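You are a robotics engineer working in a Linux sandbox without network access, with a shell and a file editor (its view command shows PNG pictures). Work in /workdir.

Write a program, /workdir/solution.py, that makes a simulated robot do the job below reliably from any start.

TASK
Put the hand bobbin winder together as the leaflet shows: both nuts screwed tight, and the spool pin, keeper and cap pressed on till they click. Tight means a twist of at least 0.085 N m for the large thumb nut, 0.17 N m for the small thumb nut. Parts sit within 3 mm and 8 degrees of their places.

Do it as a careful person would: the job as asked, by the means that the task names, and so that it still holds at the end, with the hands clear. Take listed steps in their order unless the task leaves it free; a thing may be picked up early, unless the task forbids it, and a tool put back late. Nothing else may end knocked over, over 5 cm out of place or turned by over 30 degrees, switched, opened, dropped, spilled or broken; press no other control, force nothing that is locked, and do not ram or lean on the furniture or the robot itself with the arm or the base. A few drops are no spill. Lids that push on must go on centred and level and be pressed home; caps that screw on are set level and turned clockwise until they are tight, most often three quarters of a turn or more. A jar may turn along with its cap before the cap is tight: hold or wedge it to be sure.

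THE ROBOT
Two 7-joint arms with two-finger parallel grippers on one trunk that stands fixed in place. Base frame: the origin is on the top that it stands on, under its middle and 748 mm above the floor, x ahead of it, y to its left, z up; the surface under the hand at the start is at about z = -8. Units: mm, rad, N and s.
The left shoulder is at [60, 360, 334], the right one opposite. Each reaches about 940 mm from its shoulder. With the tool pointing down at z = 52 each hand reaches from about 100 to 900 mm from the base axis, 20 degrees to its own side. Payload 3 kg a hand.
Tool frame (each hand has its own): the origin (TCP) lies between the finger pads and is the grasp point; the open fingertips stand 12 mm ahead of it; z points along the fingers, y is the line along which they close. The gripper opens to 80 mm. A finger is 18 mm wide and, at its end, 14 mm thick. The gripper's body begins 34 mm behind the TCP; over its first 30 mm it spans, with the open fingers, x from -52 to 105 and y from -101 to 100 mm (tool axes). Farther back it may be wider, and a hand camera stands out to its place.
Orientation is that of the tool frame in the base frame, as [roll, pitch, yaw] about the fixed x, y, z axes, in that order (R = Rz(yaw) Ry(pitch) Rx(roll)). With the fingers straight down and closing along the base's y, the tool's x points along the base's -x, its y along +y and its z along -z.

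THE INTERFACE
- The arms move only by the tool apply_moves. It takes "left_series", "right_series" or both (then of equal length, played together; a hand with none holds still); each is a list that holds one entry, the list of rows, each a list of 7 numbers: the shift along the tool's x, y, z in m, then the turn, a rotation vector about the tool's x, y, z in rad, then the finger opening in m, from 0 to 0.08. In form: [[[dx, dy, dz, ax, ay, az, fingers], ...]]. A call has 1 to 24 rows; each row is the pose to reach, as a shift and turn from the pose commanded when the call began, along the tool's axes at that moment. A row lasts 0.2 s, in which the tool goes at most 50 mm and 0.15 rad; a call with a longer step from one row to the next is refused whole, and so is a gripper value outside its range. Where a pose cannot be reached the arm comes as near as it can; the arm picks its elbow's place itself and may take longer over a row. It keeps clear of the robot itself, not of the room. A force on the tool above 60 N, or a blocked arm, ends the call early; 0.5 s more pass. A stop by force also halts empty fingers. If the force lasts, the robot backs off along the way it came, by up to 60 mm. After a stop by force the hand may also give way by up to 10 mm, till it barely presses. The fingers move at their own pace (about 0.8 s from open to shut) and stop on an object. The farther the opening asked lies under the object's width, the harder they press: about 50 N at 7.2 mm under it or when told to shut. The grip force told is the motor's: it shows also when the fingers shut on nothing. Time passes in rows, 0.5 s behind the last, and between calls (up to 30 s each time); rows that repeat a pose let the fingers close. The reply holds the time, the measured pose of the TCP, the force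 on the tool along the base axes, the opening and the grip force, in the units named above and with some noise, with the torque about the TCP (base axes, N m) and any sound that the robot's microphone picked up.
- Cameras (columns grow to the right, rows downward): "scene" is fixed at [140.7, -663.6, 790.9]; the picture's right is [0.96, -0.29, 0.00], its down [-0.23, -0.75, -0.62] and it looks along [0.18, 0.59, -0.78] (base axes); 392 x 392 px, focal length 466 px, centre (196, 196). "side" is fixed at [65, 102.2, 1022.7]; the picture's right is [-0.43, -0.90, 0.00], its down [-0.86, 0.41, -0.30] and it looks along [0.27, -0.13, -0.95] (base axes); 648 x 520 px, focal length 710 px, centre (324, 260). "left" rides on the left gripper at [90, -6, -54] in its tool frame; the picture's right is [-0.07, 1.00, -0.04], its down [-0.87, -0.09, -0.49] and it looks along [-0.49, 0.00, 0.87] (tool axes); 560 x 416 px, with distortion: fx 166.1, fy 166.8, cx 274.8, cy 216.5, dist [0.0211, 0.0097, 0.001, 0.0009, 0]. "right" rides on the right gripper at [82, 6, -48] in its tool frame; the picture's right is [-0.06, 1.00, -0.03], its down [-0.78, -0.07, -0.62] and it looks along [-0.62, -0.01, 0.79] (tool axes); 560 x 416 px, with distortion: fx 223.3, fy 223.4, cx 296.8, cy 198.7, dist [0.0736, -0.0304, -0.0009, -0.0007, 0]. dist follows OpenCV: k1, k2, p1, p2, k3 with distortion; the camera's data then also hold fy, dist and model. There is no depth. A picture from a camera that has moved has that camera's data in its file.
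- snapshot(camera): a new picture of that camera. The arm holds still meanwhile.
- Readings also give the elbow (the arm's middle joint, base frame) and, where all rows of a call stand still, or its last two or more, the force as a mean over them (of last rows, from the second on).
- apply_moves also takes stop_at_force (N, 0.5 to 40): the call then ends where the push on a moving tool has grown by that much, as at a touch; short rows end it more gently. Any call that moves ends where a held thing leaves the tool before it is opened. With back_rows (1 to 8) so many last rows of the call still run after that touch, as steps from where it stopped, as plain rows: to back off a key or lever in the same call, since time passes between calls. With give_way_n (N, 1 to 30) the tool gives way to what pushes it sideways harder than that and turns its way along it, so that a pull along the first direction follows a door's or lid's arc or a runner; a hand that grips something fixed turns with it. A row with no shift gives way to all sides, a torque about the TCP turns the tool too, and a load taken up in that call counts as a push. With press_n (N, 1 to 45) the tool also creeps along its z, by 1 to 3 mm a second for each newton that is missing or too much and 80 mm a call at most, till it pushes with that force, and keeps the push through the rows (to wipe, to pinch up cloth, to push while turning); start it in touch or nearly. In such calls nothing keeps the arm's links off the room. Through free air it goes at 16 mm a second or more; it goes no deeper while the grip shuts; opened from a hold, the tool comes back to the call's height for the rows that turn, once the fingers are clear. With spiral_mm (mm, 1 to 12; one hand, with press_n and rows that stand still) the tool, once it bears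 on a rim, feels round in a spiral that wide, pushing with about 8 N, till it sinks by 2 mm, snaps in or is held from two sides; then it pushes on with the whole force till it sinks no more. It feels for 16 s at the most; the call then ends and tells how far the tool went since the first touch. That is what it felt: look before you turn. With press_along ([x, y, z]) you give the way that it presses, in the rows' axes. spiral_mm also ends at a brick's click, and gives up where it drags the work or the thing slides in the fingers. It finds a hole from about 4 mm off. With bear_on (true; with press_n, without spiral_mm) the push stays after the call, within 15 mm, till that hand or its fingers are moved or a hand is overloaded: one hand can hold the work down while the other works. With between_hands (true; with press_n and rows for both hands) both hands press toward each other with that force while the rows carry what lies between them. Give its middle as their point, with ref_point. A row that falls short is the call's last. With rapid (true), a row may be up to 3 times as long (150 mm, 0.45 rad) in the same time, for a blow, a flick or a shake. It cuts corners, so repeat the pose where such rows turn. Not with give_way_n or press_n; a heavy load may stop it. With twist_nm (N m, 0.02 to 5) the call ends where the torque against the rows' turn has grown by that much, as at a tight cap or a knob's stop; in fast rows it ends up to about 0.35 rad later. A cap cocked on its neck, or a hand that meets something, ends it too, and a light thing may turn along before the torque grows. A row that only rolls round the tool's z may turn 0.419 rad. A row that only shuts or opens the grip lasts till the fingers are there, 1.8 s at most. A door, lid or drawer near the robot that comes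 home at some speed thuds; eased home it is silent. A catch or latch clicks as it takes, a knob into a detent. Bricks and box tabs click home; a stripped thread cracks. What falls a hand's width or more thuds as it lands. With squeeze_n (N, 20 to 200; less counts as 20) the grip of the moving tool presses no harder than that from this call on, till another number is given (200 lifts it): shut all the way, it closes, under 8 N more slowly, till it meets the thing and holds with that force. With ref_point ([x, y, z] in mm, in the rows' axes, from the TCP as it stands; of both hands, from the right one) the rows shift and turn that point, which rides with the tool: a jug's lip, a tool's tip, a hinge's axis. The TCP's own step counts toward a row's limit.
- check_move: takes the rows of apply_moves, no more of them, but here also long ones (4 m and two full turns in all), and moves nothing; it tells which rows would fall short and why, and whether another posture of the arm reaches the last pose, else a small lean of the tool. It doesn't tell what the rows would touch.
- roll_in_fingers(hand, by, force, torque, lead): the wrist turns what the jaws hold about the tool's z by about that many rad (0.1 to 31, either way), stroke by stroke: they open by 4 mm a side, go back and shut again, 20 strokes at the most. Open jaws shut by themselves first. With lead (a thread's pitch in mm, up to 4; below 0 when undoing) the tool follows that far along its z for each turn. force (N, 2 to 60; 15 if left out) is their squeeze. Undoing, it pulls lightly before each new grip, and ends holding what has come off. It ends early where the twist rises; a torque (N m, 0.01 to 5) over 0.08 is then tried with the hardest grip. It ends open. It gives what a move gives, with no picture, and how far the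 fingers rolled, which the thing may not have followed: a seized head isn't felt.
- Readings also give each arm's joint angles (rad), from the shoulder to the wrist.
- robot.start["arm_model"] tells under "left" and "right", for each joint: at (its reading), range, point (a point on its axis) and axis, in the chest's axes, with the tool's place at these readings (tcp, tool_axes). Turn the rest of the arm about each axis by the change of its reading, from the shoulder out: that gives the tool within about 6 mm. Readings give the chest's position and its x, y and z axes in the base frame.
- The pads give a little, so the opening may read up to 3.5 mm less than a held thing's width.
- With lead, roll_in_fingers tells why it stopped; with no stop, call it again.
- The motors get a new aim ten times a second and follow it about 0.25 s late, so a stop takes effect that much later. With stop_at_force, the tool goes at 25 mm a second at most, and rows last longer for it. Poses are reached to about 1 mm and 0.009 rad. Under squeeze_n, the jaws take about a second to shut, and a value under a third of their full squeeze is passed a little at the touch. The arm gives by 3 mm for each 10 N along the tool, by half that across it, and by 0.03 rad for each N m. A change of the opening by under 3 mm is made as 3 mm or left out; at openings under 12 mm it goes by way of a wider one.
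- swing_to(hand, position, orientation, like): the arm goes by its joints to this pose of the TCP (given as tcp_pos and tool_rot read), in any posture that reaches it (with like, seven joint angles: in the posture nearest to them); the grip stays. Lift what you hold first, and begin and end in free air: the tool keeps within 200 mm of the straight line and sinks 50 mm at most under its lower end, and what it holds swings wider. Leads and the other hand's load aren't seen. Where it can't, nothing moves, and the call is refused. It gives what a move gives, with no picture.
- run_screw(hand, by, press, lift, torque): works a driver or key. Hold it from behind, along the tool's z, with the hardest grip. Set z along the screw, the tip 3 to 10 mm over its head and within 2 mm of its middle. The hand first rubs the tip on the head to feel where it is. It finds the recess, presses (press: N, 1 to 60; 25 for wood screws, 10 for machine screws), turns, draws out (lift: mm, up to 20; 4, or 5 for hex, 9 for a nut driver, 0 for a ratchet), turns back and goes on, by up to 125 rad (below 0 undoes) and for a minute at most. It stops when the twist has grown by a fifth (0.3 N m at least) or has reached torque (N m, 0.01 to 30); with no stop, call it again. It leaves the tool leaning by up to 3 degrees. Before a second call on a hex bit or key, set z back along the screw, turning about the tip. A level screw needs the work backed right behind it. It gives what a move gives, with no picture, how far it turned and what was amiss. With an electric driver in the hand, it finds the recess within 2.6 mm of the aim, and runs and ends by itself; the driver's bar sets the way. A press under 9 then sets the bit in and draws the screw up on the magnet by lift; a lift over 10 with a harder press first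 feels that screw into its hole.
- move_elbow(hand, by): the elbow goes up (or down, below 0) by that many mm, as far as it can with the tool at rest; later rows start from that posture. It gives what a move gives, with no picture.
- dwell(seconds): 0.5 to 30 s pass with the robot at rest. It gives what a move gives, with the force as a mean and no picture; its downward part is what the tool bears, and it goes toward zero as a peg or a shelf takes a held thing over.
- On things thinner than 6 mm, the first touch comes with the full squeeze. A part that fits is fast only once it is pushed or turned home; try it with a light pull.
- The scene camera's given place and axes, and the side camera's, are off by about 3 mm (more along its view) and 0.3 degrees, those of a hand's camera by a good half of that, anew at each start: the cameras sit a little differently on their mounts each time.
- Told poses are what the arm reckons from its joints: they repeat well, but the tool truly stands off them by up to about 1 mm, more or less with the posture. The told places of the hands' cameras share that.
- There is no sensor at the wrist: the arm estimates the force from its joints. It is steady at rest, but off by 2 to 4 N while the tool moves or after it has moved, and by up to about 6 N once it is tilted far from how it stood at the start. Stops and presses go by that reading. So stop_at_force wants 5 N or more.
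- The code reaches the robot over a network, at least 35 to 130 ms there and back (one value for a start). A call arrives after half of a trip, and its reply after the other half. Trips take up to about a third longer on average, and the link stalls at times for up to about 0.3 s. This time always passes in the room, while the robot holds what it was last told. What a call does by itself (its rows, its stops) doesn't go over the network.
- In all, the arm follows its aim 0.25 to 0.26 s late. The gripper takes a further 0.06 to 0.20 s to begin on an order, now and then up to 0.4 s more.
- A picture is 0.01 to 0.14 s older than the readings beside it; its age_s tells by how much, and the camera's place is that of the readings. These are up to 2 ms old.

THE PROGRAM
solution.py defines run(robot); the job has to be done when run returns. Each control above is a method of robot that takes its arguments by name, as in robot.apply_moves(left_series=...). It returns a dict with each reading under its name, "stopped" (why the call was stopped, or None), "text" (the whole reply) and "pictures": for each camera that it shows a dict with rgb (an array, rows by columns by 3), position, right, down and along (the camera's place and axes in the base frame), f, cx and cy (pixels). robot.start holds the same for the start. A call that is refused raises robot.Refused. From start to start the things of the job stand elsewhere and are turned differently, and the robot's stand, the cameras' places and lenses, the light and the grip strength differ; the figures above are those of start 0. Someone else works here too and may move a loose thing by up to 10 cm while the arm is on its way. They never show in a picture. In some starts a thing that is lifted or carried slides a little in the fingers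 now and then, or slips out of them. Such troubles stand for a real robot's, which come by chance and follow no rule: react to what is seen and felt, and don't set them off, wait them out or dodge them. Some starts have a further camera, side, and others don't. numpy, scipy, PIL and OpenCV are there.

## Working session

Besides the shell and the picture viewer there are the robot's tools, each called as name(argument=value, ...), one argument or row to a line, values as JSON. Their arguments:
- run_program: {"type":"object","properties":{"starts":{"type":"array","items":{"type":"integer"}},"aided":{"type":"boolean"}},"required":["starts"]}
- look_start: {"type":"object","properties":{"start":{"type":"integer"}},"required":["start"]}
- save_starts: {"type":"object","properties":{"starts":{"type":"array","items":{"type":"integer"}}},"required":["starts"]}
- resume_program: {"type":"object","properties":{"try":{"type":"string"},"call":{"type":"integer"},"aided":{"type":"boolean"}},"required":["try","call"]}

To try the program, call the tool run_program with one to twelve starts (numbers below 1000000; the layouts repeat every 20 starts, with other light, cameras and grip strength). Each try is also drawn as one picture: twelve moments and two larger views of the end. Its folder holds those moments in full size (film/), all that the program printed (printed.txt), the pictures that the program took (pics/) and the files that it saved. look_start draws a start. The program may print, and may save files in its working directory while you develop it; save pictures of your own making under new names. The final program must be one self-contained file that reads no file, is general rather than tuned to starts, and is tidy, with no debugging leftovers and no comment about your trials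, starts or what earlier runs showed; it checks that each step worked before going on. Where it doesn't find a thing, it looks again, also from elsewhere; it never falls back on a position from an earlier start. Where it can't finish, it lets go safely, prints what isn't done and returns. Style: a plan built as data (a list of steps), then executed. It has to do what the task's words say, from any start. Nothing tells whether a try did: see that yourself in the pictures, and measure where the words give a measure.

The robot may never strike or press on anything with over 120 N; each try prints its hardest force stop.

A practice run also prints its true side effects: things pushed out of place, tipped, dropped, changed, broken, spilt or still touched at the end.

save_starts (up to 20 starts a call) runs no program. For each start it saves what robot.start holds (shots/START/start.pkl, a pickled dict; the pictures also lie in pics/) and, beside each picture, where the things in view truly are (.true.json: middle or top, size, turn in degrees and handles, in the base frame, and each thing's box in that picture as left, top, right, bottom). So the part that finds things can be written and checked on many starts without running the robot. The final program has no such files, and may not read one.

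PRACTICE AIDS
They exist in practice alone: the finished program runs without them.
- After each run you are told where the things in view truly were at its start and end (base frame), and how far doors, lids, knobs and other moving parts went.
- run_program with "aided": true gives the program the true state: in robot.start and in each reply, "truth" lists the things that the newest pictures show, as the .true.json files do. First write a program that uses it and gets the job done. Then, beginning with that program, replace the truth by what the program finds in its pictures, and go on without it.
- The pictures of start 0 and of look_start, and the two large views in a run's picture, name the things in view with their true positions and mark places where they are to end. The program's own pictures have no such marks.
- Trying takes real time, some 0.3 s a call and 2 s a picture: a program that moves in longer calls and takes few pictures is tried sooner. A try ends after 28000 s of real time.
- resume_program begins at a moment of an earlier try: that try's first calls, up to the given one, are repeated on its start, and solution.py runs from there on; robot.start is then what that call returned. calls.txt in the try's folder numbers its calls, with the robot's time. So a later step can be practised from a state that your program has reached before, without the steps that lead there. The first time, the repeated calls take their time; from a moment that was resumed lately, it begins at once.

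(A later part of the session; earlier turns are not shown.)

```bash
cd /workdir && cat src/e_hand.py src/f_plan.py
```

```text
# --------------------------------------------------------------------------- the arms

FINGERS_DOWN = np.diag([-1.0, 1.0, -1.0])
WIDE_OPEN = 80.0
PLAY = 9.0  # the open fingers stand so much wider than a part
HARDEST_PRESS = 45.0  # the most that press_n takes; more comes from the arm's own spring
ARM_GIVE, ARM_SPLAY = 0.44, 0.11  # mm that the tool gives upward and outward for each newton it presses
# The gripper's back, the camera and the wrist, as boxes in the tool frame.
HAND_FITTINGS = np.array([([-52, -45, -110], [-33, 45, -34]), ([33, -38, -110], [114, 38, -32]),
                          ([-58, -58, -270], [58, 58, -110])], float)


def tool_axes(attitude):
    """An attitude is (yaw, tilt, roll). At yaw 0 the camera is on the robot's side; a tilt swings
    the fingers away from the camera, a roll swings them sideways."""
    yaw, tilt, roll = attitude
    return Rotation.from_euler("ZXY", [yaw, roll, -tilt]).as_matrix() @ FINGERS_DOWN


def clearance(points, pos, rot, boxes):
    """The least distance from the points to boxes that ride with the tool, up to 40 mm."""
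    local = (points - pos) @ rot
    local = local[((local > boxes[:, 0].min(0) - 40) & (local < boxes[:, 1].max(0) + 40)).all(1), None]
    outside = np.maximum(np.maximum(boxes[:, 0] - local, local - boxes[:, 1]), 0)
    return np.sqrt((outside ** 2).sum(-1).min(initial=1600))


class ArmModel:
    """The arm's kinematics, to choose postures and to tell what it reaches."""
    MARGIN = np.array([0.15, 0.1, 0.15, 0.06, 0.15, 0.12, 0.12])

    def __init__(self, start, side):
        model = start["arm_model"][side]
        origin, axes = np.array(start["chest position"]), np.array(start["chest axes"])
        self.sign = 1 if side == "left" else -1
        self.points, self.axes = np.array(model["point"]) @ axes + origin, np.array(model["axis"]) @ axes
        self.tcp, self.tool = np.array(model["tcp"]) @ axes + origin, (np.array(model["tool_axes"]) @ axes).T
        self.rest, self.shoulder = np.array(model["at"]), self.points[0, :2]
        self.low, self.high = np.array(model["range"]).T + [self.MARGIN, -self.MARGIN]
        self.low[3] = 0.95

    def bearing(self, pos):
        return np.arctan2(pos[1] - self.shoulder[1], pos[0] - self.shoulder[0])

    def easy_yaw(self, pos):
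        """The yaw at which the last joint stands in the middle of its range."""
        return self.bearing(pos) + self.sign * (self.low[6] + self.high[6]) / 2

    def forward(self, joints):
        """The tool's place and axes, and the Jacobian."""
        rot, shift, points, axes = np.eye(3), np.zeros(3), [], []
        for point, axis, step in zip(self.points, self.axes, turn(self.axes * (joints - self.rest)[:, None])):
            points.append(rot @ point + shift)
            axes.append(rot @ axis)
            shift, rot = shift + rot @ (point - step @ point), rot @ step
        pos = rot @ self.tcp + shift
        return pos, rot @ self.tool, np.c_[np.cross(axes, pos - np.array(points)) / 400, axes].T

    def posture(self, pos, attitude):
        """Joint angles, with the elbow up, that reach a pose; None if there are none."""
        bearing = self.bearing(pos)
        joints = np.array([-self.sign * bearing, 0.3, 0, 2.2, 0, 0.65, self.sign * (attitude[0] - bearing)])
        goal = tool_axes(attitude)
        for _ in range(20):
            here, rot, jacobian = self.forward(joints)
            error = np.r_[(pos - here) / 400, Rotation.from_matrix(goal @ rot.T).as_rotvec()]
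            if np.linalg.norm(error) < 2e-3:
                return joints if (joints > self.low).all() and (joints < self.high).all() else None
            jacobian[:, 2] = 0
            step = jacobian.T @ np.linalg.solve(jacobian @ jacobian.T + 1e-3 * np.eye(6), error)
            joints += step * min(1, 0.6 / abs(step).max())
        return None


class Hand:
    """One arm with its gripper and camera. It keeps track of the commanded pose, its aim."""

    def __init__(self, robot, side):
        self.robot, self.side = robot, side
        self.arm = ArmModel(robot.start, side)
        self.mount_error, self.gain = np.zeros(6), np.ones(3)
        self.held, self.held_width = None, 0.0
        self.clicked = False
        self.note(robot.start)
        self.opening = min(self.width, WIDE_OPEN)
        self.attitude = np.array([self.arm.bearing(self.pos) + self.arm.sign * self.joints[6], 0, 0])
        self.resync()

    def note(self, reply):
        self.time = reply["time"]
        self.pos = np.array(reply[self.side + "_tcp_pos"], float)
        self.rot = Rotation.from_euler("xyz", reply[self.side + "_tool_rot"]).as_matrix()
        self.width = reply[self.side + "_grip_width"]
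        self.joints = np.array(reply[self.side + "_joint angles"])
        self.clicked |= bool(re.search("heard:.*(snap|click)", reply["text"]))
        return reply

    def resync(self):
        """Takes the measured pose for the aim, after a call that chose its own way."""
        self.aim, self.aim_rot = self.pos.copy(), self.rot.copy()
        yaw, roll, tilt = Rotation.from_matrix(self.rot @ FINGERS_DOWN).as_euler("ZXY")
        near = self.arm.bearing(self.pos) + self.arm.sign * self.joints[6]
        self.attitude = np.array([near + wrap(yaw - near), -tilt, roll])

    @property
    def load(self):
        """The held part, in the base frame."""
        return self.held.moved(self.pos, self.rot)

    def boxes(self, opening=None):
        """Boxes round the hand at that opening, or else as it is now and with its load."""
        if opening is not None:
            return np.vstack([hand_boxes(opening), HAND_FITTINGS])
        if self.held is None:
            return self.boxes(self.opening)
        points = np.vstack([skin(self.held), self.held.pos])
        return np.vstack([self.boxes(self.width), [(points.min(0), points.max(0))]])

    def reaches(self, pos, attitude):
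        return (clearance(ROBOT_SKIN, pos, tool_axes(attitude), self.boxes(WIDE_OPEN)) > 2
                and self.arm.posture(pos, attitude) is not None)

    def play(self, poses, **options):
        """Goes through poses (place, axes), one a row."""
        while poses:
            part, poses = poses[:24], poses[24:]
            rows = [[*((pos - self.aim) @ self.aim_rot / 1000),
                     *Rotation.from_matrix(self.aim_rot.T @ rot).as_rotvec(), self.opening / 1000]
                    for pos, rot in part]
            series = {self.side + "_series": [np.array(rows).tolist()]}
            reply = self.note(self.robot.apply_moves(**series, **options))
            self.aim, self.aim_rot = part[-1]
            if reply["stopped"] or np.linalg.norm(self.aim - self.pos) > 20:
                self.resync()
                break
        if self.held and (self.width < self.held_width / 2 or "left the tool" in (reply["stopped"] or "")):
            self.check_hold()
        return reply

    def check_hold(self):
        """After a slip, the fingers either have the part by a thinner piece above, or have lost it."""
        held, self.held = self.held, None
        self.grip(0)
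        tips = held.local([0, 0, 12])[2]
        for r, low, high in PROFILES[held.name]:
            if high > max(low, tips) and -3.5 < self.width - 2 * r * held.scale < 1.5 and self.width > 2:
                self.held, self.held_width = replace(held, pos=held.at(min(tips - low, 0))), self.width
                return
        self.grip(self.held_width + PLAY)
        raise Trouble("it slipped out of the fingers")

    def line(self, start, end, step=35.0):
        """Poses (place, attitude) from one to another, a row apart, that keep off the shoulder."""
        (a, a_turn), (b, b_turn) = start, end
        count = int(np.ceil(max(np.linalg.norm(b - a) / step, np.linalg.norm(b_turn - a_turn) / 0.11, 1)))
        nearest = min(330, *(np.linalg.norm(p[:2] - self.arm.shoulder) for p in (a, b)))
        for t in np.linspace(0, 1, count + 1)[1:]:
            pos = a + t * (b - a)
            out = pos[:2] - self.arm.shoulder
            pos[:2] += unit(out) * max(nearest - np.linalg.norm(out), 0)
            yield pos, a_turn + t * (b_turn - a_turn)

    def move(self, pos, attitude=None, step=35.0, rest=0, **options):
        """Goes to a pose by step mm a row and stays there for rest rows."""
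        goal = np.array(pos, float), self.attitude if attitude is None else np.array(attitude, float)
        poses = [(p, tool_axes(a)) for p, a in self.line((self.aim, self.attitude), goal, step)]
        self.attitude = goal[1]
        reply = self.play(poses + poses[-1:] * rest, **options)
        return self.move(*goal, step, rest, **options) if "left the tool" in (reply["stopped"] or "") else reply

    def settle(self, place, point=np.zeros(3), tolerance=0.25):
        """Brings a point of the tool to a place; tells whether the way was free.

        The joints stick, so each try comes in afresh.
        """
        goal, back = place - tool_axes(self.attitude) @ point, UP if self.attitude[1] < 0.7 else -self.rot[:, 2]
        for gain in (1, 0.6, 0.6, 0.5, 0.5, 0.4, 0.4):
            poses = [(goal + back * height, tool_axes(self.attitude)) for height in (6, 6, 4, 2, 0, 0)]
            if self.play(poses, stop_at_force=14)["stopped"]:
                return False
            error = place - self.pos - self.rot @ point
            if np.linalg.norm(error * (1, 1, 0.4)) < tolerance:
                break
            goal = goal + gain * np.clip(error, -4, 4)
        return True

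    def descend(self, pos):
        """Brings the open fingers down round a part."""
        if self.move(pos + 6 * UP, step=5, stop_at_force=12)["stopped"] or not self.settle(pos, tolerance=0.45):
            raise Trouble("the hand met something on its way down")

    def swing(self, pos, attitude, like=None):
        """Goes to a pose by the joints, to get a posture like that one or else the usual. The tool strays on the way."""
        like = self.arm.posture(pos, attitude) if like is None else like
        if like is not None and abs(like - self.joints).max() > 0.35:
            with suppress(self.robot.Refused):
                self.note(self.robot.swing_to(
                    hand=self.side, position=pos.tolist(), like=like.tolist(),
                    orientation=Rotation.from_matrix(tool_axes(attitude)).as_euler("xyz").tolist()))
                self.resync()

    def grip(self, opening, **options):
        self.opening = float(np.clip(opening, 0, WIDE_OPEN))
        return self.play([(self.aim, self.aim_rot)] * 3, **options)

    def let_go(self, opening):
        self.held = None
        self.grip(opening)

    def press(self, forces, depth=np.inf):
        """Pushes straight down with one force after the other, till it clicks or has sunk so deep, and eases off."""
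        place, start = self.pos.copy(), self.aim.copy()
        outward = np.r_[unit(place[:2] - self.arm.shoulder), 0]
        for force, growth in zip(forces, np.diff([0, *forces])):
            aim = self.aim + 0.5 * (place - self.pos) * (1, 1, 0) - ARM_SPLAY * growth * outward
            if force <= HARDEST_PRESS:
                reply = self.play([(aim, self.aim_rot)] * 6, press_n=force, press_along=(-self.aim_rot[2]).tolist())
            else:
                reply = self.play([(aim - ARM_GIVE * growth * UP, self.aim_rot)] * 6)
            if self.clicked or reply["stopped"] or place[2] - self.pos[2] > depth:
                break
        self.aim[2] = self.pos[2] - ARM_GIVE * reply[self.side + "_ft_force"][2]
        self.move([*start[:2], self.pos[2]], step=3, rest=1)
        self.resync()

    def feel_for_hole(self):
        self.play([(self.aim, self.aim_rot)] * 6, press_n=8, press_along=(-self.aim_rot[2]).tolist(), spiral_mm=4)
        self.resync()

    def swivel(self, pos, yaw):
        """Turns the open, upright hand about its own axis."""
        rows = int(abs(yaw - self.attitude[0]) / 0.35) + 2
        yaws, self.attitude = np.linspace(self.attitude[0], yaw, rows), np.array([yaw, 0, 0])
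        self.play([(pos, tool_axes((each, 0, 0))) for each in (*yaws, yaw)])

    def twist(self, angle, torque, opening):
        """Turns a nut slowly with the hardest grip and lets go. Tells whether it bore the torque before the pads slid."""
        self.grip(0, squeeze_n=200)
        poses = [(self.aim, self.aim_rot @ turn([0, 0, angle * row / 24])) for row in range(1, 25)]
        borne = "torque grew" in (self.play(poses, twist_nm=torque)["stopped"] or "")
        self.grip(opening)
        self.resync()
        return borne

    def roll(self, angle, squeeze, torque, lead):
        """Turns what lies between the fingers. Tells whether the twist rose to the torque."""
        reply = self.note(self.robot.roll_in_fingers(hand=self.side, by=angle, force=squeeze, torque=torque, lead=lead))
        self.opening = self.width
        self.resync()
        if "nothing" in reply["text"] or "passed its limit" in reply["text"]:
            self.grip(WIDE_OPEN / 2)
            raise Trouble("the fingers lost it while turning")
        return "rose to the torque" in reply["text"]

    def look(self):
        picture = self.robot.snapshot(camera=self.side)["pictures"][self.side]
        return View(picture, self.pos, self.rot, self.width, self.mount_error, self.gain, self.held and self.load)


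# --------------------------------------------------------------------------- choosing grips

TILTS = (0.0, -0.15, -0.3, -0.45, -0.6, 0.15)
TIPPING = (-0.7, 0.3)            # the farthest that a hand can tilt just over the board
ROLLS = (0.0, 0.12, -0.12, 0.24, -0.24, 0.34, -0.34)
PAD = np.array([0.0, 0.0, 3.0])  # the point between the pads that a part's axis goes through
HOVER = 135.0                    # height of the TCP over the board when it travels


@dataclass
class Stance:
    """A pose for a hand, and how awkward it is."""
    cost: float
    hand: Hand
    pos: np.ndarray
    attitude: np.ndarray
    opening: float


def corners(boxes):
    return np.vstack([lattice(*box.T) for box in boxes])


def grip_width(step, scale, along=None):
    """How wide the part is where it is held: from above, or from the side so far along it."""
    height = step.grip if along is None else along - 9
    return 2 * scale * outer_radius(step.part, height, height + 18)


def upright_tcp(tip, attitude):
    """Where the TCP is when it holds an upright part with the fingers' lowest edge level with tip."""
    tilt = attitude[1]
    return tip + UP * 9 * (np.cos(tilt) + abs(np.sin(tilt))) - tool_axes(attitude) @ PAD


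def upright_tilt(held):
    """The tilt at which a held part stands upright."""
    return np.arctan2(-held.axis[0], -held.axis[2])


def yaws_round(hand, place):
    return hand.arm.easy_yaw(place) + np.arange(-2.6, 2.61, 0.2)


def stances(scene, hand, poses, opening, obstacles):
    """Those of the poses (place, attitude) that are clear and in reach from above, the best first."""
    boxes = hand.boxes(opening)
    tips, others = corners(boxes[1:3] + [[-2, -2, 0], [2, 2, 0]]), corners(np.delete(boxes, (1, 2), 0))
    rated = []
    for pos, attitude in poses:
        rot = tool_axes(attitude)
        points = np.vstack([pos + tips @ rot.T - 1.3 * UP, pos + others @ rot.T - 4 * UP])
        rise = max((scene.ground(points) - points[:, 2]).max(), 0)
        pos = pos - rise * rot[:, 2] / abs(rot[2, 2])
        gap = clearance(obstacles, pos, rot, boxes) if rise < 9 else 0
        if gap > 1:
            cost = (8 / min(gap, 12) + 2 * abs(attitude[1]) ** 0.5 + 6 * abs(attitude[2]) + (rise / 5) ** 2
                    + 0.08 * (attitude[0] - hand.arm.easy_yaw(pos)) ** 2
                    + max(np.linalg.norm(pos[:2] - hand.arm.shoulder) - 560, 0) / 200
                    + sum(bad.cost for bad in scene.shunned if bad.hand is hand
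                          and np.linalg.norm((bad.pos - pos)[:2]) < 90 and abs(bad.attitude[0] - attitude[0]) < 0.7))
            rated.append(Stance(cost, hand, pos, np.array(attitude), opening))
    for stance in sorted(rated, key=lambda stance: stance.cost):
        over = np.array([*stance.pos[:2], max(scene.level + HOVER + 15, stance.pos[2] + 90)])
        if hand.reaches(over, stance.attitude) and hand.reaches(stance.pos, stance.attitude):
            yield stance


def seat_stance(scene, hand, step, tilt):
    """The best pose in which to hold the part at its seat, or None."""
    tip = scene.seat(step).at(step.grip)
    attitudes = [(yaw, tilt, 0.0) for yaw in yaws_round(hand, tip)]
    return next(stances(scene, hand, [(upright_tcp(tip, attitude), attitude) for attitude in attitudes],
                        grip_width(step, scene.scale) + PLAY, scene.obstacles(post=step.post)), None)


def pick_poses(hand, part, step, tilt, along):
    """Poses in which the fingers close across a part's axis, from its top or so far along its side."""
    x, y, z = part.axis
    easy = hand.arm.easy_yaw(part.pos)
    if along is not None:
        attitudes = [(easy + wrap(np.arctan2(way * y, way * x) + way * np.tan(roll) * z - easy), tilt, roll)
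                     for way in (1, -1) for roll in ROLLS]
        return [(part.at(along) - tool_axes(attitude) @ PAD, attitude) for attitude in attitudes]
    attitudes = [(yaw, tilt, 0.0) for yaw in yaws_round(hand, part.pos)]
    if part.lean > 0.08:
        attitudes = [(easy + wrap(np.arctan2(way * y, way * x) + skew - easy), tilt - way * part.lean, 0.0)
                     for way in (1, -1) for skew in (0, 0.25, -0.25)]
    return [(upright_tcp(part.at(step.grip), attitude), attitude) for attitude in attitudes]


def handover_stances(scene, giver, taker, held, opening, step):
    """Poses in which a part held from the side is taken by its top, or None if there are none."""
    obstacles, way = scene.obstacles(), np.sign(upright_tilt(held))
    shell = np.vstack([lattice(*[np.linspace(low, high, int((high - low) / 12) + 2) for low, high in box.T])
                       for box in giver.boxes(opening)])

    def works(stance):
        rot = tool_axes(stance.attitude)
        return (clearance(obstacles, stance.pos, rot, stance.hand.boxes(stance.opening)) > 10
                and all(stance.hand.reaches(stance.pos - back * rot[:, 2], stance.attitude) for back in (0, 90)))

    for lean, slant in ((0.85, 0.0), (0.65, 0.0), (0.75, 0.2), (0.65, 0.4)):
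        for x, y in ((400, 230), (400, 150), (400, -200), (420, 0)):
            give = Stance(8 * slant, giver, np.array([x, scene.base.pos[1] + giver.arm.sign * y, scene.level + 170]),
                          np.array([-way * giver.arm.sign * np.pi / 2, upright_tilt(held) - way * lean, 0]), opening)
            part = held.moved(give.pos, tool_axes(give.attitude))
            attitude = np.array([giver.arm.sign * np.pi / 2, lean + slant, 0])
            take = Stance(give.cost, taker, part.at(step.grip) + 9 * part.axis - tool_axes(attitude) @ PAD,
                          attitude, grip_width(step, scene.scale) + PLAY + 4)
            gap = clearance(give.pos + shell @ tool_axes(give.attitude).T, take.pos, tool_axes(attitude),
                            taker.boxes(take.opening))
            if gap > 4 and works(give) and works(take):
                return give, take
    return None


def onward_cost(scene, stance, other, part, step):
    """How awkward it is to go on with a part that was taken in this way."""
    held = part.seen_from(stance.pos, tool_axes(stance.attitude))
    if not part.lying:
        then = seat_stance(scene, stance.hand, step, upright_tilt(held))
    elif part.name in LONG:
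        then = (handover_stances(scene, stance.hand, other, held, stance.opening, step) or [None])[0]
    else:
        return 0.0 if upright_tilt(held) * stance.attitude[1] < 0 else np.inf
    return then.cost if then else np.inf


def pick_stance(scene, hands, part, step, only=None):
    """The best way to take a loose part such that it can also be brought to its seat, or else be stood up."""
    around, best, least = scene.obstacles(without=part), None, np.inf
    tilts = TIPPING if part.lying and part.name not in LONG else TILTS
    places = (step.side_grips or [HEIGHT[part.name] / 2]) if part.lying else [None]
    for tilt, along, (hand, other) in product(tilts, places, (hands, hands[::-1])):
        if only not in (None, hand) or least < 1.4 + 2 * abs(tilt) ** 0.5:
            continue
        width = grip_width(step, scene.scale, along)
        rows = part.rows[len(PROFILES[part.name]):] if along is None else part.rows[part.rows[:, 2] > width]
        obstacles = np.vstack([around, skin(replace(part, rows=rows))]) if len(rows) else around
        options = stances(scene, hand, pick_poses(hand, part, step, tilt, along), width + PLAY, obstacles)
        for stance in islice(options, 3 if part.lying else 1):
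            cost = stance.cost + onward_cost(scene, stance, other, part, step)
            if cost < least:
                best, least = replace(stance, cost=cost), cost
    return best
```

```bash
cd /workdir && cat src/g_job.py src/h_run.py
```

```text
# --------------------------------------------------------------------------- doing the job

class Job:
    TIME_LIMIT = 3000.0
    PRESSES = (10, 14, 18, 22, 26, 30, 34, 38, 42, 45, 45, 48, 51)
    STROKE, STROKES = 3.0, 15  # a stroke of the wrist, and the most that a nut's thread takes
    ELBOW_BACK = np.array([0.55, -0.95, -1.1, 2.55, -0.85, 1.3, 0.25])  # leaves the other arm the most room

    def __init__(self, robot, plan):
        self.hands = [Hand(robot, "left"), Hand(robot, "right")]
        self.plan, self.done = plan, []
        self.scene, self.sweeps = None, []

    def other(self, hand):
        return self.hands[hand is self.hands[0]]

    # ---- getting about

    def straighten_elbow(self, hand, obstacles):
        """Puts a wandered elbow back up, where the hand has room to stray meanwhile."""
        like = hand.arm.posture(hand.aim, hand.attitude)
        if like is not None:
            way = [hand.arm.forward(joints)[:2] for joints in np.linspace(hand.joints, like, 7)]
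            if all(pos[2] > self.scene.level + 90 and clearance(obstacles, pos, rot, hand.boxes()) > 30
                   for pos, rot in way):
                hand.swing(hand.aim, hand.attitude)

    def unwind(self, hand):
        """Frees an arm whose joints are at their ends, high over the work."""
        out = hand.pos[:2] - hand.arm.shoulder
        pos = np.r_[hand.arm.shoulder + unit(out) * np.clip(np.linalg.norm(out), 380, 480), self.scene.level + 280]
        hand.resync()
        hand.move([*hand.pos[:2], pos[2]])
        hand.move(pos, (hand.arm.easy_yaw(pos), 0, 0))
        hand.swing(pos, (hand.arm.easy_yaw(pos), 0, 0))

    def way_to(self, hand, goal, obstacles):
        """The corners of the lowest way that is clear."""
        def gap(poses):
            return min(clearance(obstacles, pos, tool_axes(attitude), boxes) for pos, attitude in poses)

        ends, boxes = [(hand.aim, hand.attitude), goal], hand.boxes()
        if np.linalg.norm((goal[0] - hand.aim)[:2]) < 90 and gap(hand.line(*ends, 10)) >= np.clip(gap(ends) - 1, 4, 14):
            return [goal]
        ways = [[(np.array([*pos[:2], max(pos[2], self.scene.level + HOVER + extra)]), attitude) for pos, attitude in ends]
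                for extra in (0, 30, 60, 100, 140, 190)]
        return max(ways, key=lambda way: min(gap(hand.line(*way, 10)), 28 if hand.held else 14)) + [goal]

    def travel(self, hand, pos, attitude):
        obstacles, goal = self.scene.obstacles(), (np.array(pos, float), np.array(attitude, float))
        for _ in range(2):
            if np.linalg.norm(hand.aim - hand.pos) > 2:
                hand.resync()
            self.straighten_elbow(hand, obstacles)
            for place, turned in self.way_to(hand, goal, obstacles):
                if np.linalg.norm(place - hand.aim) + 100 * np.linalg.norm(turned - hand.attitude) > 0.5:
                    if hand.move(place, turned, rest=1)["stopped"]:
                        raise Trouble(f"the {hand.side} arm was stopped on its way")
                    if np.linalg.norm(hand.pos - place) > 10:
                        break
                    self.straighten_elbow(hand, obstacles)
            else:
                return
            self.unwind(hand)
        raise Trouble(f"the {hand.side} arm fell short of its goal")

    @staticmethod
    def rest_pose(hand):
        return np.array([360.0, hand.arm.sign * 620, 290]), np.array([hand.arm.sign * 0.3, 0, 0])

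    def park(self, hand):
        pos, attitude = self.rest_pose(hand)
        if np.linalg.norm(hand.pos - pos) > 30:
            self.travel(hand, pos, attitude)
        hand.swing(pos, attitude, self.ELBOW_BACK)

    def inspect(self, hand, pos, attitude, aside=True):
        """Views of what lies under a pose, from beside it and from there; from higher up if need be."""
        obstacles, boxes, rot = self.scene.obstacles(), hand.boxes(), tool_axes(attitude)
        views, margin = [], 20 if hand.held else 9
        for offsets in [[(60, 0), (35, 45), (35, -45), (0, 50), (0, -50), (-40, 0)]] * aside + [[(0, 0)]]:
            places = (pos + turn([0, 0, attitude[0]]) @ (*offset, rise)
                      for rise in range(0, 200, 15) for offset in offsets)
            place = next((p for p in places
                          if clearance(obstacles, p, rot, boxes) > margin and hand.reaches(p, attitude)), None)
            if place is None:
                raise Trouble("there is no room to look from")
            self.travel(hand, place, attitude)
            views.append(hand.look())
        return views

    # ---- finding things

    def overlook(self, hand, x, y):
        """A view straight down, from a height that is clear of everything on the board."""
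        pos, attitude = (x, hand.arm.sign * y, 195), (0, -0.45, 0)
        if self.scene:
            self.travel(hand, pos, attitude)
        else:
            hand.move(pos, attitude, rest=1)
        return hand.look()

    def sweep(self, hand, shift=0.0):
        views = [self.overlook(hand, x, y + shift)
                 for x, y in ((470, 80), (340, 80), (340, 260), (470, 260), (470, 440), (340, 440))]
        hand.move(*self.rest_pose(hand))
        return views

    def search_base(self, hand):
        for x, y in ((390, 0), (450, 80), (340, -80)):
            base = find_base([self.overlook(hand, x, y + aside) for aside in (70, -50)])
            if base:
                return base
        raise Trouble("the winder's base was not found")

    def calibrate(self, hand, base):
        """Learns how the hand's camera sits and how it sees colour, from views all round the base."""
        views = []
        for twist, height, tilt in ((1.1, 115, 0), (-0.1, 170, 0), (-1.2, 115, 0), (-2.3, 130, 0),
                                    (-0.6, 135, 0.4), (-0.6, 135, -0.45)):
            yaw = hand.arm.bearing(base.pos) + hand.arm.sign * twist
            hand.move(base.pos + turn([0, 0, yaw]) @ (30 * (tilt >= 0), 0, height), (yaw, tilt, 0), rest=2)
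            views.append(hand.look())
        base, share = fit(base, views, (5, 5, 5), (0, 0, 0.05), 2, (8, 5, 3, 2, 1.5), mount=hand.mount_error)
        if share < 0.55:
            hand.mount_error[:] = 0
            return None
        plate = base.world(lattice(np.arange(-100, 101, 20), (-55, -10, 15, 55), [PLATE_TOP]))
        colours = [view.sample(view.project(plate)[None])[0][view.sees(plate)] for view in views]
        hand.gain *= PLATE_COLOUR / np.median(np.vstack(colours), 0)
        return base

    def look_around(self):
        for hand in self.hands:
            hand.move([min(hand.aim[0], 450), hand.aim[1], max(hand.aim[2], 310)])
            hand.move(*self.rest_pose(hand))
            hand.swing(*self.rest_pose(hand))
        bases, views = [], []
        for hand in self.hands:
            base = self.calibrate(hand, self.search_base(hand)) or self.calibrate(hand, self.search_base(hand))
            if base is None:
                raise Trouble("the winder's base could not be measured")
            bases.append(base)
            views += self.sweep(hand)
        self.scene = Scene(replace(base, pos=np.mean([b.pos for b in bases], 0),
                                   scale=np.mean([b.scale for b in bases])), views)
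        self.scene.take_stock(views, self.wanted() + ["holder"] * 2)
        self.scene.note_fixtures()

    def wanted(self):
        return [step.part for step in self.plan if step not in self.scene.mounted]

    def look_around_again(self, shift):
        views = []
        for hand in self.hands:
            self.park(self.other(hand))
            hand.grip(WIDE_OPEN)
            views += self.sweep(hand, shift)
        self.scene.take_stock(views, self.wanted())

    def approach(self, step):
        """Brings a hand over the step's part and measures it from there. Returns it and the grip."""
        scene, hands = self.scene, self.hands
        part = None
        for _ in range(8):
            part = part or next((body for body in scene.loose if body.name == step.part), None)
            stance = part and pick_stance(scene, hands, part, step)
            if not stance:
                if not self.sweeps:
                    break
                scene.loose, part = [body for body in scene.loose if body is not part], None
                self.look_around_again(self.sweeps.pop(0))
                continue
            hand, expected = stance.hand, part
            self.park(self.other(hand))
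            hand.opening = WIDE_OPEN
            low = np.array([*stance.pos[:2], max(part.top[2] + 28, scene.level + 60)])
            for _ in range(2):
                views = self.inspect(hand, np.array([*low[:2], scene.level + HOVER]), stance.attitude, aside=False)
                views += self.inspect(hand, low, stance.attitude)
                part = scene.follow(part or expected, views, 120)
                if part and (scene.measure(part, views[-1:], [])[1] > 0.3 or not views[-1].sees(part.middle)):
                    break
            if part and np.linalg.norm(part.middle - expected.middle) < 15:
                scene.follow_neighbours(part, views)
                stance = pick_stance(scene, hands, part, step, only=hand)
                if stance:
                    return part, stance
        raise Trouble("no hand can get at it" if part else "it was not found")

    # ---- taking a part

    def sight_load(self, hand, view):
        """Looks how far the upright part has slid down in the fingers."""
        load = hand.held.moved(view.tcp, view.tool)
        fits = [fit(replace(load, pos=load.pos - slide * UP), [view], (0.3, 0.3, 1.5), reaches=(3, 2, 1.5))
                for slide in np.arange(0, min(HEIGHT[load.name], 28), 2.0)]
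        body, share = max(fits, key=lambda result: result[1])
        if share < fits[0][1] + 0.12:
            body, share = fits[0]
        if share > 0.4 and abs(body.pos[2] - load.pos[2]) > 1.5:
            hand.held = replace(hand.held, pos=hand.held.pos + (body.pos[2] - load.pos[2]) * view.tool[2])

    def close_on(self, hand, part, step, width):
        """Shuts the fingers on a part, which they centre, and notes how it sits in them."""
        hand.grip(0, squeeze_n=step.squeeze)
        if not max(width - 5.5, 1.5) < hand.width < width + 2.5:
            hand.grip(width + PLAY)
            hand.move(hand.aim - 40 * hand.rot[:, 2], step=10)
            raise Trouble("the fingers did not close on it")
        held, hand.held_width = part.seen_from(hand.pos, hand.rot), hand.width
        hand.held = replace(held, pos=held.pos * (1, 0, 1), rot=turn([0, np.pi + upright_tilt(held), 0]),
                            rows=stack(PROFILES[part.name]))

    def fetch(self, step):
        """Takes the step's part so that it can be held upright. Returns the hand that has it."""
        part, stance = self.approach(step)
        hand = stance.hand
        hand.grip(stance.opening)
        self.travel(hand, [*stance.pos[:2], hand.aim[2]], stance.attitude)
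        hand.descend(stance.pos)
        self.close_on(hand, part, step, stance.opening - PLAY)
        self.scene.loose.remove(part)
        hand.move(hand.aim + 25 * UP, step=6)
        if part.lying and part.name not in LONG:
            raise Trouble("it lay on its side and has to be stood up first")
        return self.hand_over(hand, step) if part.lying else hand

    def hand_over(self, giver, step):
        """Passes a part that is held from the side to the other hand, which takes it by its top."""
        taker = self.other(giver)
        pair = handover_stances(self.scene, giver, taker, giver.held, giver.width + PLAY, step)
        if pair is None:
            raise Trouble("it can't be passed from hand to hand")
        give, take = pair
        rot = tool_axes(take.attitude)
        self.travel(giver, give.pos, give.attitude)
        taker.opening = WIDE_OPEN
        self.travel(taker, take.pos + rot @ (0, 0, -90), take.attitude)
        views = []
        for offset in ((0, 40, -55), (0, -40, -55), (0, 0, -40)):
            taker.move(take.pos + rot @ offset, rest=2)
            views.append(taker.look())
        part, share = fit(giver.load, views, (4, 4, 4), (0.1, 0.1, 0.1), reaches=(12, 8, 5, 3, 2, 1.5))
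        if share < 0.4:
            raise Trouble("it could not be made out in the other hand")
        taker.grip(take.opening)
        pos = part.at(step.grip) + 9 * part.axis - rot @ PAD
        taker.move(pos - 6 * rot[:, 2], step=6)
        taker.settle(pos, tolerance=0.45)
        self.close_on(taker, part, step, grip_width(step, self.scene.scale))
        giver.let_go(giver.width + 20)
        giver.move(giver.aim - 90 * giver.rot[:, 2], step=20)
        self.park(giver)
        return taker

    def set_down(self, hand):
        """Puts the held part on the nearest free spot of the board; a short one so that it tips on its foot."""
        scene, held = self.scene, hand.held
        obstacles, boxes = scene.obstacles(), hand.boxes()
        lying = held.name in LONG and abs(upright_tilt(held)) > 0.8
        tilt = 0.0 if lying else np.clip(upright_tilt(held), *TIPPING)
        spots = scene.board.world(lattice(*[np.arange(50 - half, half - 50, 20) for half in scene.board_half], [0]))
        rated = []
        for spot in spots:
            attitude = (hand.arm.easy_yaw(spot), tilt, 0.0)
            rot = tool_axes(attitude)
            pos = spot - rot @ held.middle * (1, 1, 0) - UP * (corners(boxes) @ rot.T)[:, 2].min()
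            rated.append((np.linalg.norm(pos - hand.pos) / 30 - clearance(obstacles, pos, rot, boxes), pos, attitude))
        for _, pos, attitude in sorted(rated, key=lambda option: option[0]):
            if hand.reaches(pos, attitude) and hand.reaches(pos + HOVER * UP, attitude):
                break
        else:
            raise Trouble("there is no place to put it")
        self.travel(hand, pos + 25 * UP, attitude)
        hand.move(pos - 12 * UP, step=2, stop_at_force=8)
        part = hand.load
        scene.loose.append(part if lying else replace(part, pos=[*part.pos[:2], scene.level], rot=np.eye(3)))
        hand.let_go(hand.width + PLAY + 3)

    # ---- putting it on

    def locate_base(self, hand, views):
        """Measures the base anew. Tells whether it stood about where it was expected."""
        scene, before = self.scene, self.scene.base
        for shift, swivel, reaches in ((2, 0.02, (4, 2.5, 1.5)), (8, 0.1, (24, 16, 9, 5, 2.5, 1.5))):
            base, share = fit(before, views, (shift, shift, 1), (0, 0, swivel), 0.2, reaches, scene.assembly())
            if share > 0.6:
                break
        else:
            base = self.search_base(hand)
        scene.base = base
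        return share > 0.6 and np.linalg.norm(base.pos - before.pos) < 8

    def aim_at_post(self, hand, step):
        """Carries the part over its post and measures where the post is. Returns its foot."""
        scene = self.scene
        for _ in range(3):
            stance = seat_stance(scene, hand, step, upright_tilt(hand.held))
            if stance is None:
                raise Trouble("there is no room for the hand at its seat")
            over = scene.base.world([*POSTS[step.post][0], step.entry + 26])
            views = self.inspect(hand, over - tool_axes(stance.attitude) @ hand.held.pos, stance.attitude)
            if self.locate_base(hand, views):
                break
        else:
            raise Trouble("the winder's base could not be measured")
        self.sight_load(hand, views[-1])
        foot = scene.base.world([*POSTS[step.post][0], 0])
        shaft = next((s for s in scene.mounted if s.post == step.post and s.part in SHAFTS), None)
        if shaft:
            body, share = fit(scene.seat(shaft), views, (1, 1, 1), (0.03, 0.03, 0), reaches=(7, 4, 2.5, 1.5),
                              others=scene.assembly(shaft))
            if share > 0.4:
                foot[:2] = body.top[:2]
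        return foot

    def lower(self, hand, step):
        """Lets the part down on its post as far as it goes with a light push."""
        def height():
            return (hand.load.pos[2] - foot[2]) / self.scene.scale

        for _ in range(3):
            foot = self.aim_at_post(hand, step)
            hand.settle(foot + UP * (step.entry * self.scene.scale + 3), hand.held.pos)
            over = hand.aim + 15 * UP
            hand.move(hand.aim - UP * (height() - step.rest + 12), step=1.5, stop_at_force=8)
            if height() > step.rest + 2.5:
                self.sight_load(hand, hand.look())
            if height() > max(step.rest + 2.5, step.entry - 2.5):
                hand.feel_for_hole()
            elif height() > step.rest + 2.5:
                hand.press([12, 12])
            if height() < np.clip(step.entry - 3, step.rest + 3, step.rest + 8):
                return
            hand.move([*hand.aim[:2], over[2]], step=5)
        raise Trouble("it does not go down on its post")

    def press_home(self, hand, step):
        """Presses harder and harder till it clicks: through the grip, and else on its top.

        A short part is pushed only lightly through the grip, since sliding fingers would strike what is under it.
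        """
        hand.clicked |= self.other(hand).clicked
        if hand.held and not hand.clicked:
            room = hand.load.pos[2] - self.scene.seat(step).pos[2]
            hand.press(self.PRESSES if step.part in SHAFTS else self.PRESSES[:2], depth=room + 3)
        for _ in range(2):
            if not hand.clicked:
                self.withdraw(hand, step)
                top = self.sight_seated(hand, step, step.entry - step.seat).top
                hand.grip(0, squeeze_n=200)
                self.travel(hand, top + 25 * UP, (hand.attitude[0], 0, 0))
                hand.settle(top + 16 * UP)
                hand.move(top, step=1.5, stop_at_force=8)
                hand.press(self.PRESSES, depth=step.entry - step.seat)
        if not hand.clicked:
            raise Trouble("it did not click")

    def screw_tight(self, hand, step):
        """Runs the nut down its thread till it bears well over its twist; then firms it up with the hardest grip."""
        scene, rises = self.scene, 0
        opening = grip_width(step, scene.scale) + PLAY
        pos = scene.seat(step).at(step.turn_grip) + 12 * UP
        yaw = hand.arm.easy_yaw(pos)
        hand.let_go(opening)
        hand.move([*pos[:2], max(pos[2] + 6, hand.aim[2])], (yaw, 0, 0))
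        hand.descend(pos)
        for stroke in range(self.STROKES + 8):
            hand.swivel(pos, yaw + self.STROKE / 2)
            squeeze = 40 if rises or stroke > self.STROKES else 15
            rose = hand.roll(self.STROKE, squeeze, 1.35 * step.twist, step.lead)
            if np.linalg.norm(hand.pos - pos) > 6.5:
                raise Trouble("the hand strayed while turning it")
            rises += rose
            if rose:
                borne = []
                for _ in range(2):
                    hand.swivel(pos, yaw)
                    borne.append(hand.twist(1.8 * step.twist, 1.3 * step.twist + 0.18, opening))
                if any(borne) or rises > 1 or stroke > self.STROKES:
                    return
        raise Trouble("it did not get tight")

    def withdraw(self, hand, step):
        if hand.held:
            hand.let_go(grip_width(step, self.scene.scale) + PLAY)
        top = max(step.entry, step.seat + HEIGHT[step.part]) * self.scene.scale
        hand.move([*hand.aim[:2], max(self.scene.level + top + 30, hand.aim[2])], step=10)

    def sight_seated(self, hand, step, tolerance=3.0):
        """The part as it is seen on its post, at most so far over its seat."""
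        scene = self.scene
        hand.grip(WIDE_OPEN)
        pos = np.array([*scene.seat(step).pos[:2], max(hand.aim[2], scene.level + 120)])
        for _ in range(2):
            views = self.inspect(hand, pos, hand.attitude)
            if self.locate_base(hand, views):
                break
        seat = scene.seat(step)
        body, share = max((fit(replace(seat, pos=seat.pos + rise * UP), views, (0.7, 0.7, 2), reaches=(5, 3, 1.5),
                               others=scene.assembly(step)) for rise in np.arange(0, tolerance, 3)),
                          key=lambda result: result[1])
        x, y, z = body.pos - seat.pos
        if share < 0.45 or np.hypot(x, y) > max(tolerance, 4) or not -3 < z < tolerance:
            raise Trouble("it is not seen at its place")
        return body

    # ---- the whole step

    def free_hands(self):
        """Sets down what the hands hold and lifts them clear."""
        for hand in self.hands:
            with suppress(Trouble):
                hand.move([*hand.aim[:2], max(hand.aim[2] + 60 * bool(hand.held), self.scene.level + HOVER)], step=10)
        for hand in sorted(self.hands, key=lambda hand: bool(hand.held)):
            with suppress(Trouble):
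                if hand.held:
                    self.set_down(hand)
                self.park(hand)

    def bring(self, step):
        """Gets the part on its post. Returns the hand that did it."""
        hand = self.fetch(step)
        for either in self.hands:
            either.clicked = False
        self.lower(hand, step)
        self.scene.mounted.append(step)
        return hand

    def find_on_post(self, step):
        """After a mishap, looks whether the part is on its post. If so, returns the hand that is over it."""
        scene = self.scene
        scene.mounted = list(self.done)
        if self.wanted().count(step.part) > sum(body.name == step.part for body in scene.loose):
            options = filter(None, (seat_stance(scene, hand, step, 0.0) for hand in self.hands))
            for stance in sorted(options, key=lambda stance: stance.cost):
                self.park(self.other(stance.hand))
                self.travel(stance.hand, [*stance.pos[:2], scene.level + HOVER + 20], stance.attitude)
                with suppress(Trouble):
                    self.sight_seated(stance.hand, step, (step.entry if step.clicks else step.rest) + 3 - step.seat)
                    scene.mounted.append(step)
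                    return stance.hand
        return None

    def carry_out(self, step):
        """Does one step of the plan, in several tries if need be."""
        self.scene.shunned, self.sweeps = [], [0, 50, -60, 25, -30]
        for attempt in range(7):
            if max(hand.time for hand in self.hands) > self.TIME_LIMIT:
                break
            try:
                hand = attempt and self.find_on_post(step) or self.bring(step)
                if step.clicks:
                    self.press_home(hand, step)
                if step.twist:
                    self.screw_tight(hand, step)
                self.withdraw(hand, step)
                self.sight_seated(hand, step)
                self.done.append(step)
                return
            except Trouble as trouble:
                print(f"{step.part}: {trouble}")
                self.scene.shunned += [Stance(2.0, hand, hand.pos, hand.attitude, 0) for hand in self.hands]
                self.free_hands()
        raise Trouble(f"the {step.part} could not be put on")

# --------------------------------------------------------------------------- the plan

@dataclass(eq=False)
class Step:
    """One part to put on. Heights are nominal; those of its foot are over the board."""
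    part: str
    post: str
    entry: float             # its foot's height when it meets the post
    rest: float              # ... when a light push has brought it down
    seat: float              # ... when it is home
    grip: float              # the fingertips' height over its foot
    side_grips: tuple = ()   # where along it to take it when it lies on its side
    squeeze: float = 200.0
    twist: float = 0.0       # N m at which a nut counts as tight
    lead: float = 0.0        # the pitch of a nut's thread
    turn_grip: float = 0.0   # the fingertips' height over a nut's seat while they turn it
    clicks: bool = False


PLAN = [
    Step("crank wheel", "axle", 77, 34.6, 34.6, grip=16),
    Step("large thumb nut", "axle", 77, 73, 65.5, grip=3, twist=0.085, lead=1.25, turn_grip=7.5),
    Step("drive spindle", "bush", 35.6, 21.8, 21.8, grip=31, side_grips=(20, 37)),
    Step("long-arm bobbin", "bush", 87.5, 68.5, 68, grip=1.5),
    Step("bobbin keeper", "bush", 87.5, 80, 78.4, grip=3, clicks=True),
    Step("tension disc", "stud", 72.7, 34.8, 34.8, grip=-1.5),
    Step("tension disc", "stud", 72.7, 40.2, 39.7, grip=-1),
    Step("tension spring", "stud", 72.7, 44.6, 44.6, grip=3, squeeze=20),
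    Step("small thumb nut", "stud", 72.7, 67, 60.8, grip=4, twist=0.17, lead=1.0, turn_grip=4),
    Step("spool pin", "socket", 34.8, 27.5, 22.2, grip=76, side_grips=(42, 18, 56), clicks=True),
    Step("large spool", "socket", 120.3, 45.7, 45.2, grip=35, side_grips=(14,)),
    Step("spool cap", "socket", 120.3, 109.5, 107, grip=4.5, clicks=True),
]


def run(robot):
    job = Job(robot, PLAN)
    try:
        job.look_around()
        for step in PLAN:
            job.carry_out(step)
        print("The winder is put together.")
    except (Trouble, robot.Refused) as trouble:
        print(f"Stopped: {trouble}. Not done:", ", ".join(step.part for step in PLAN if step not in job.done))
    if job.scene:
        job.free_hands()
```

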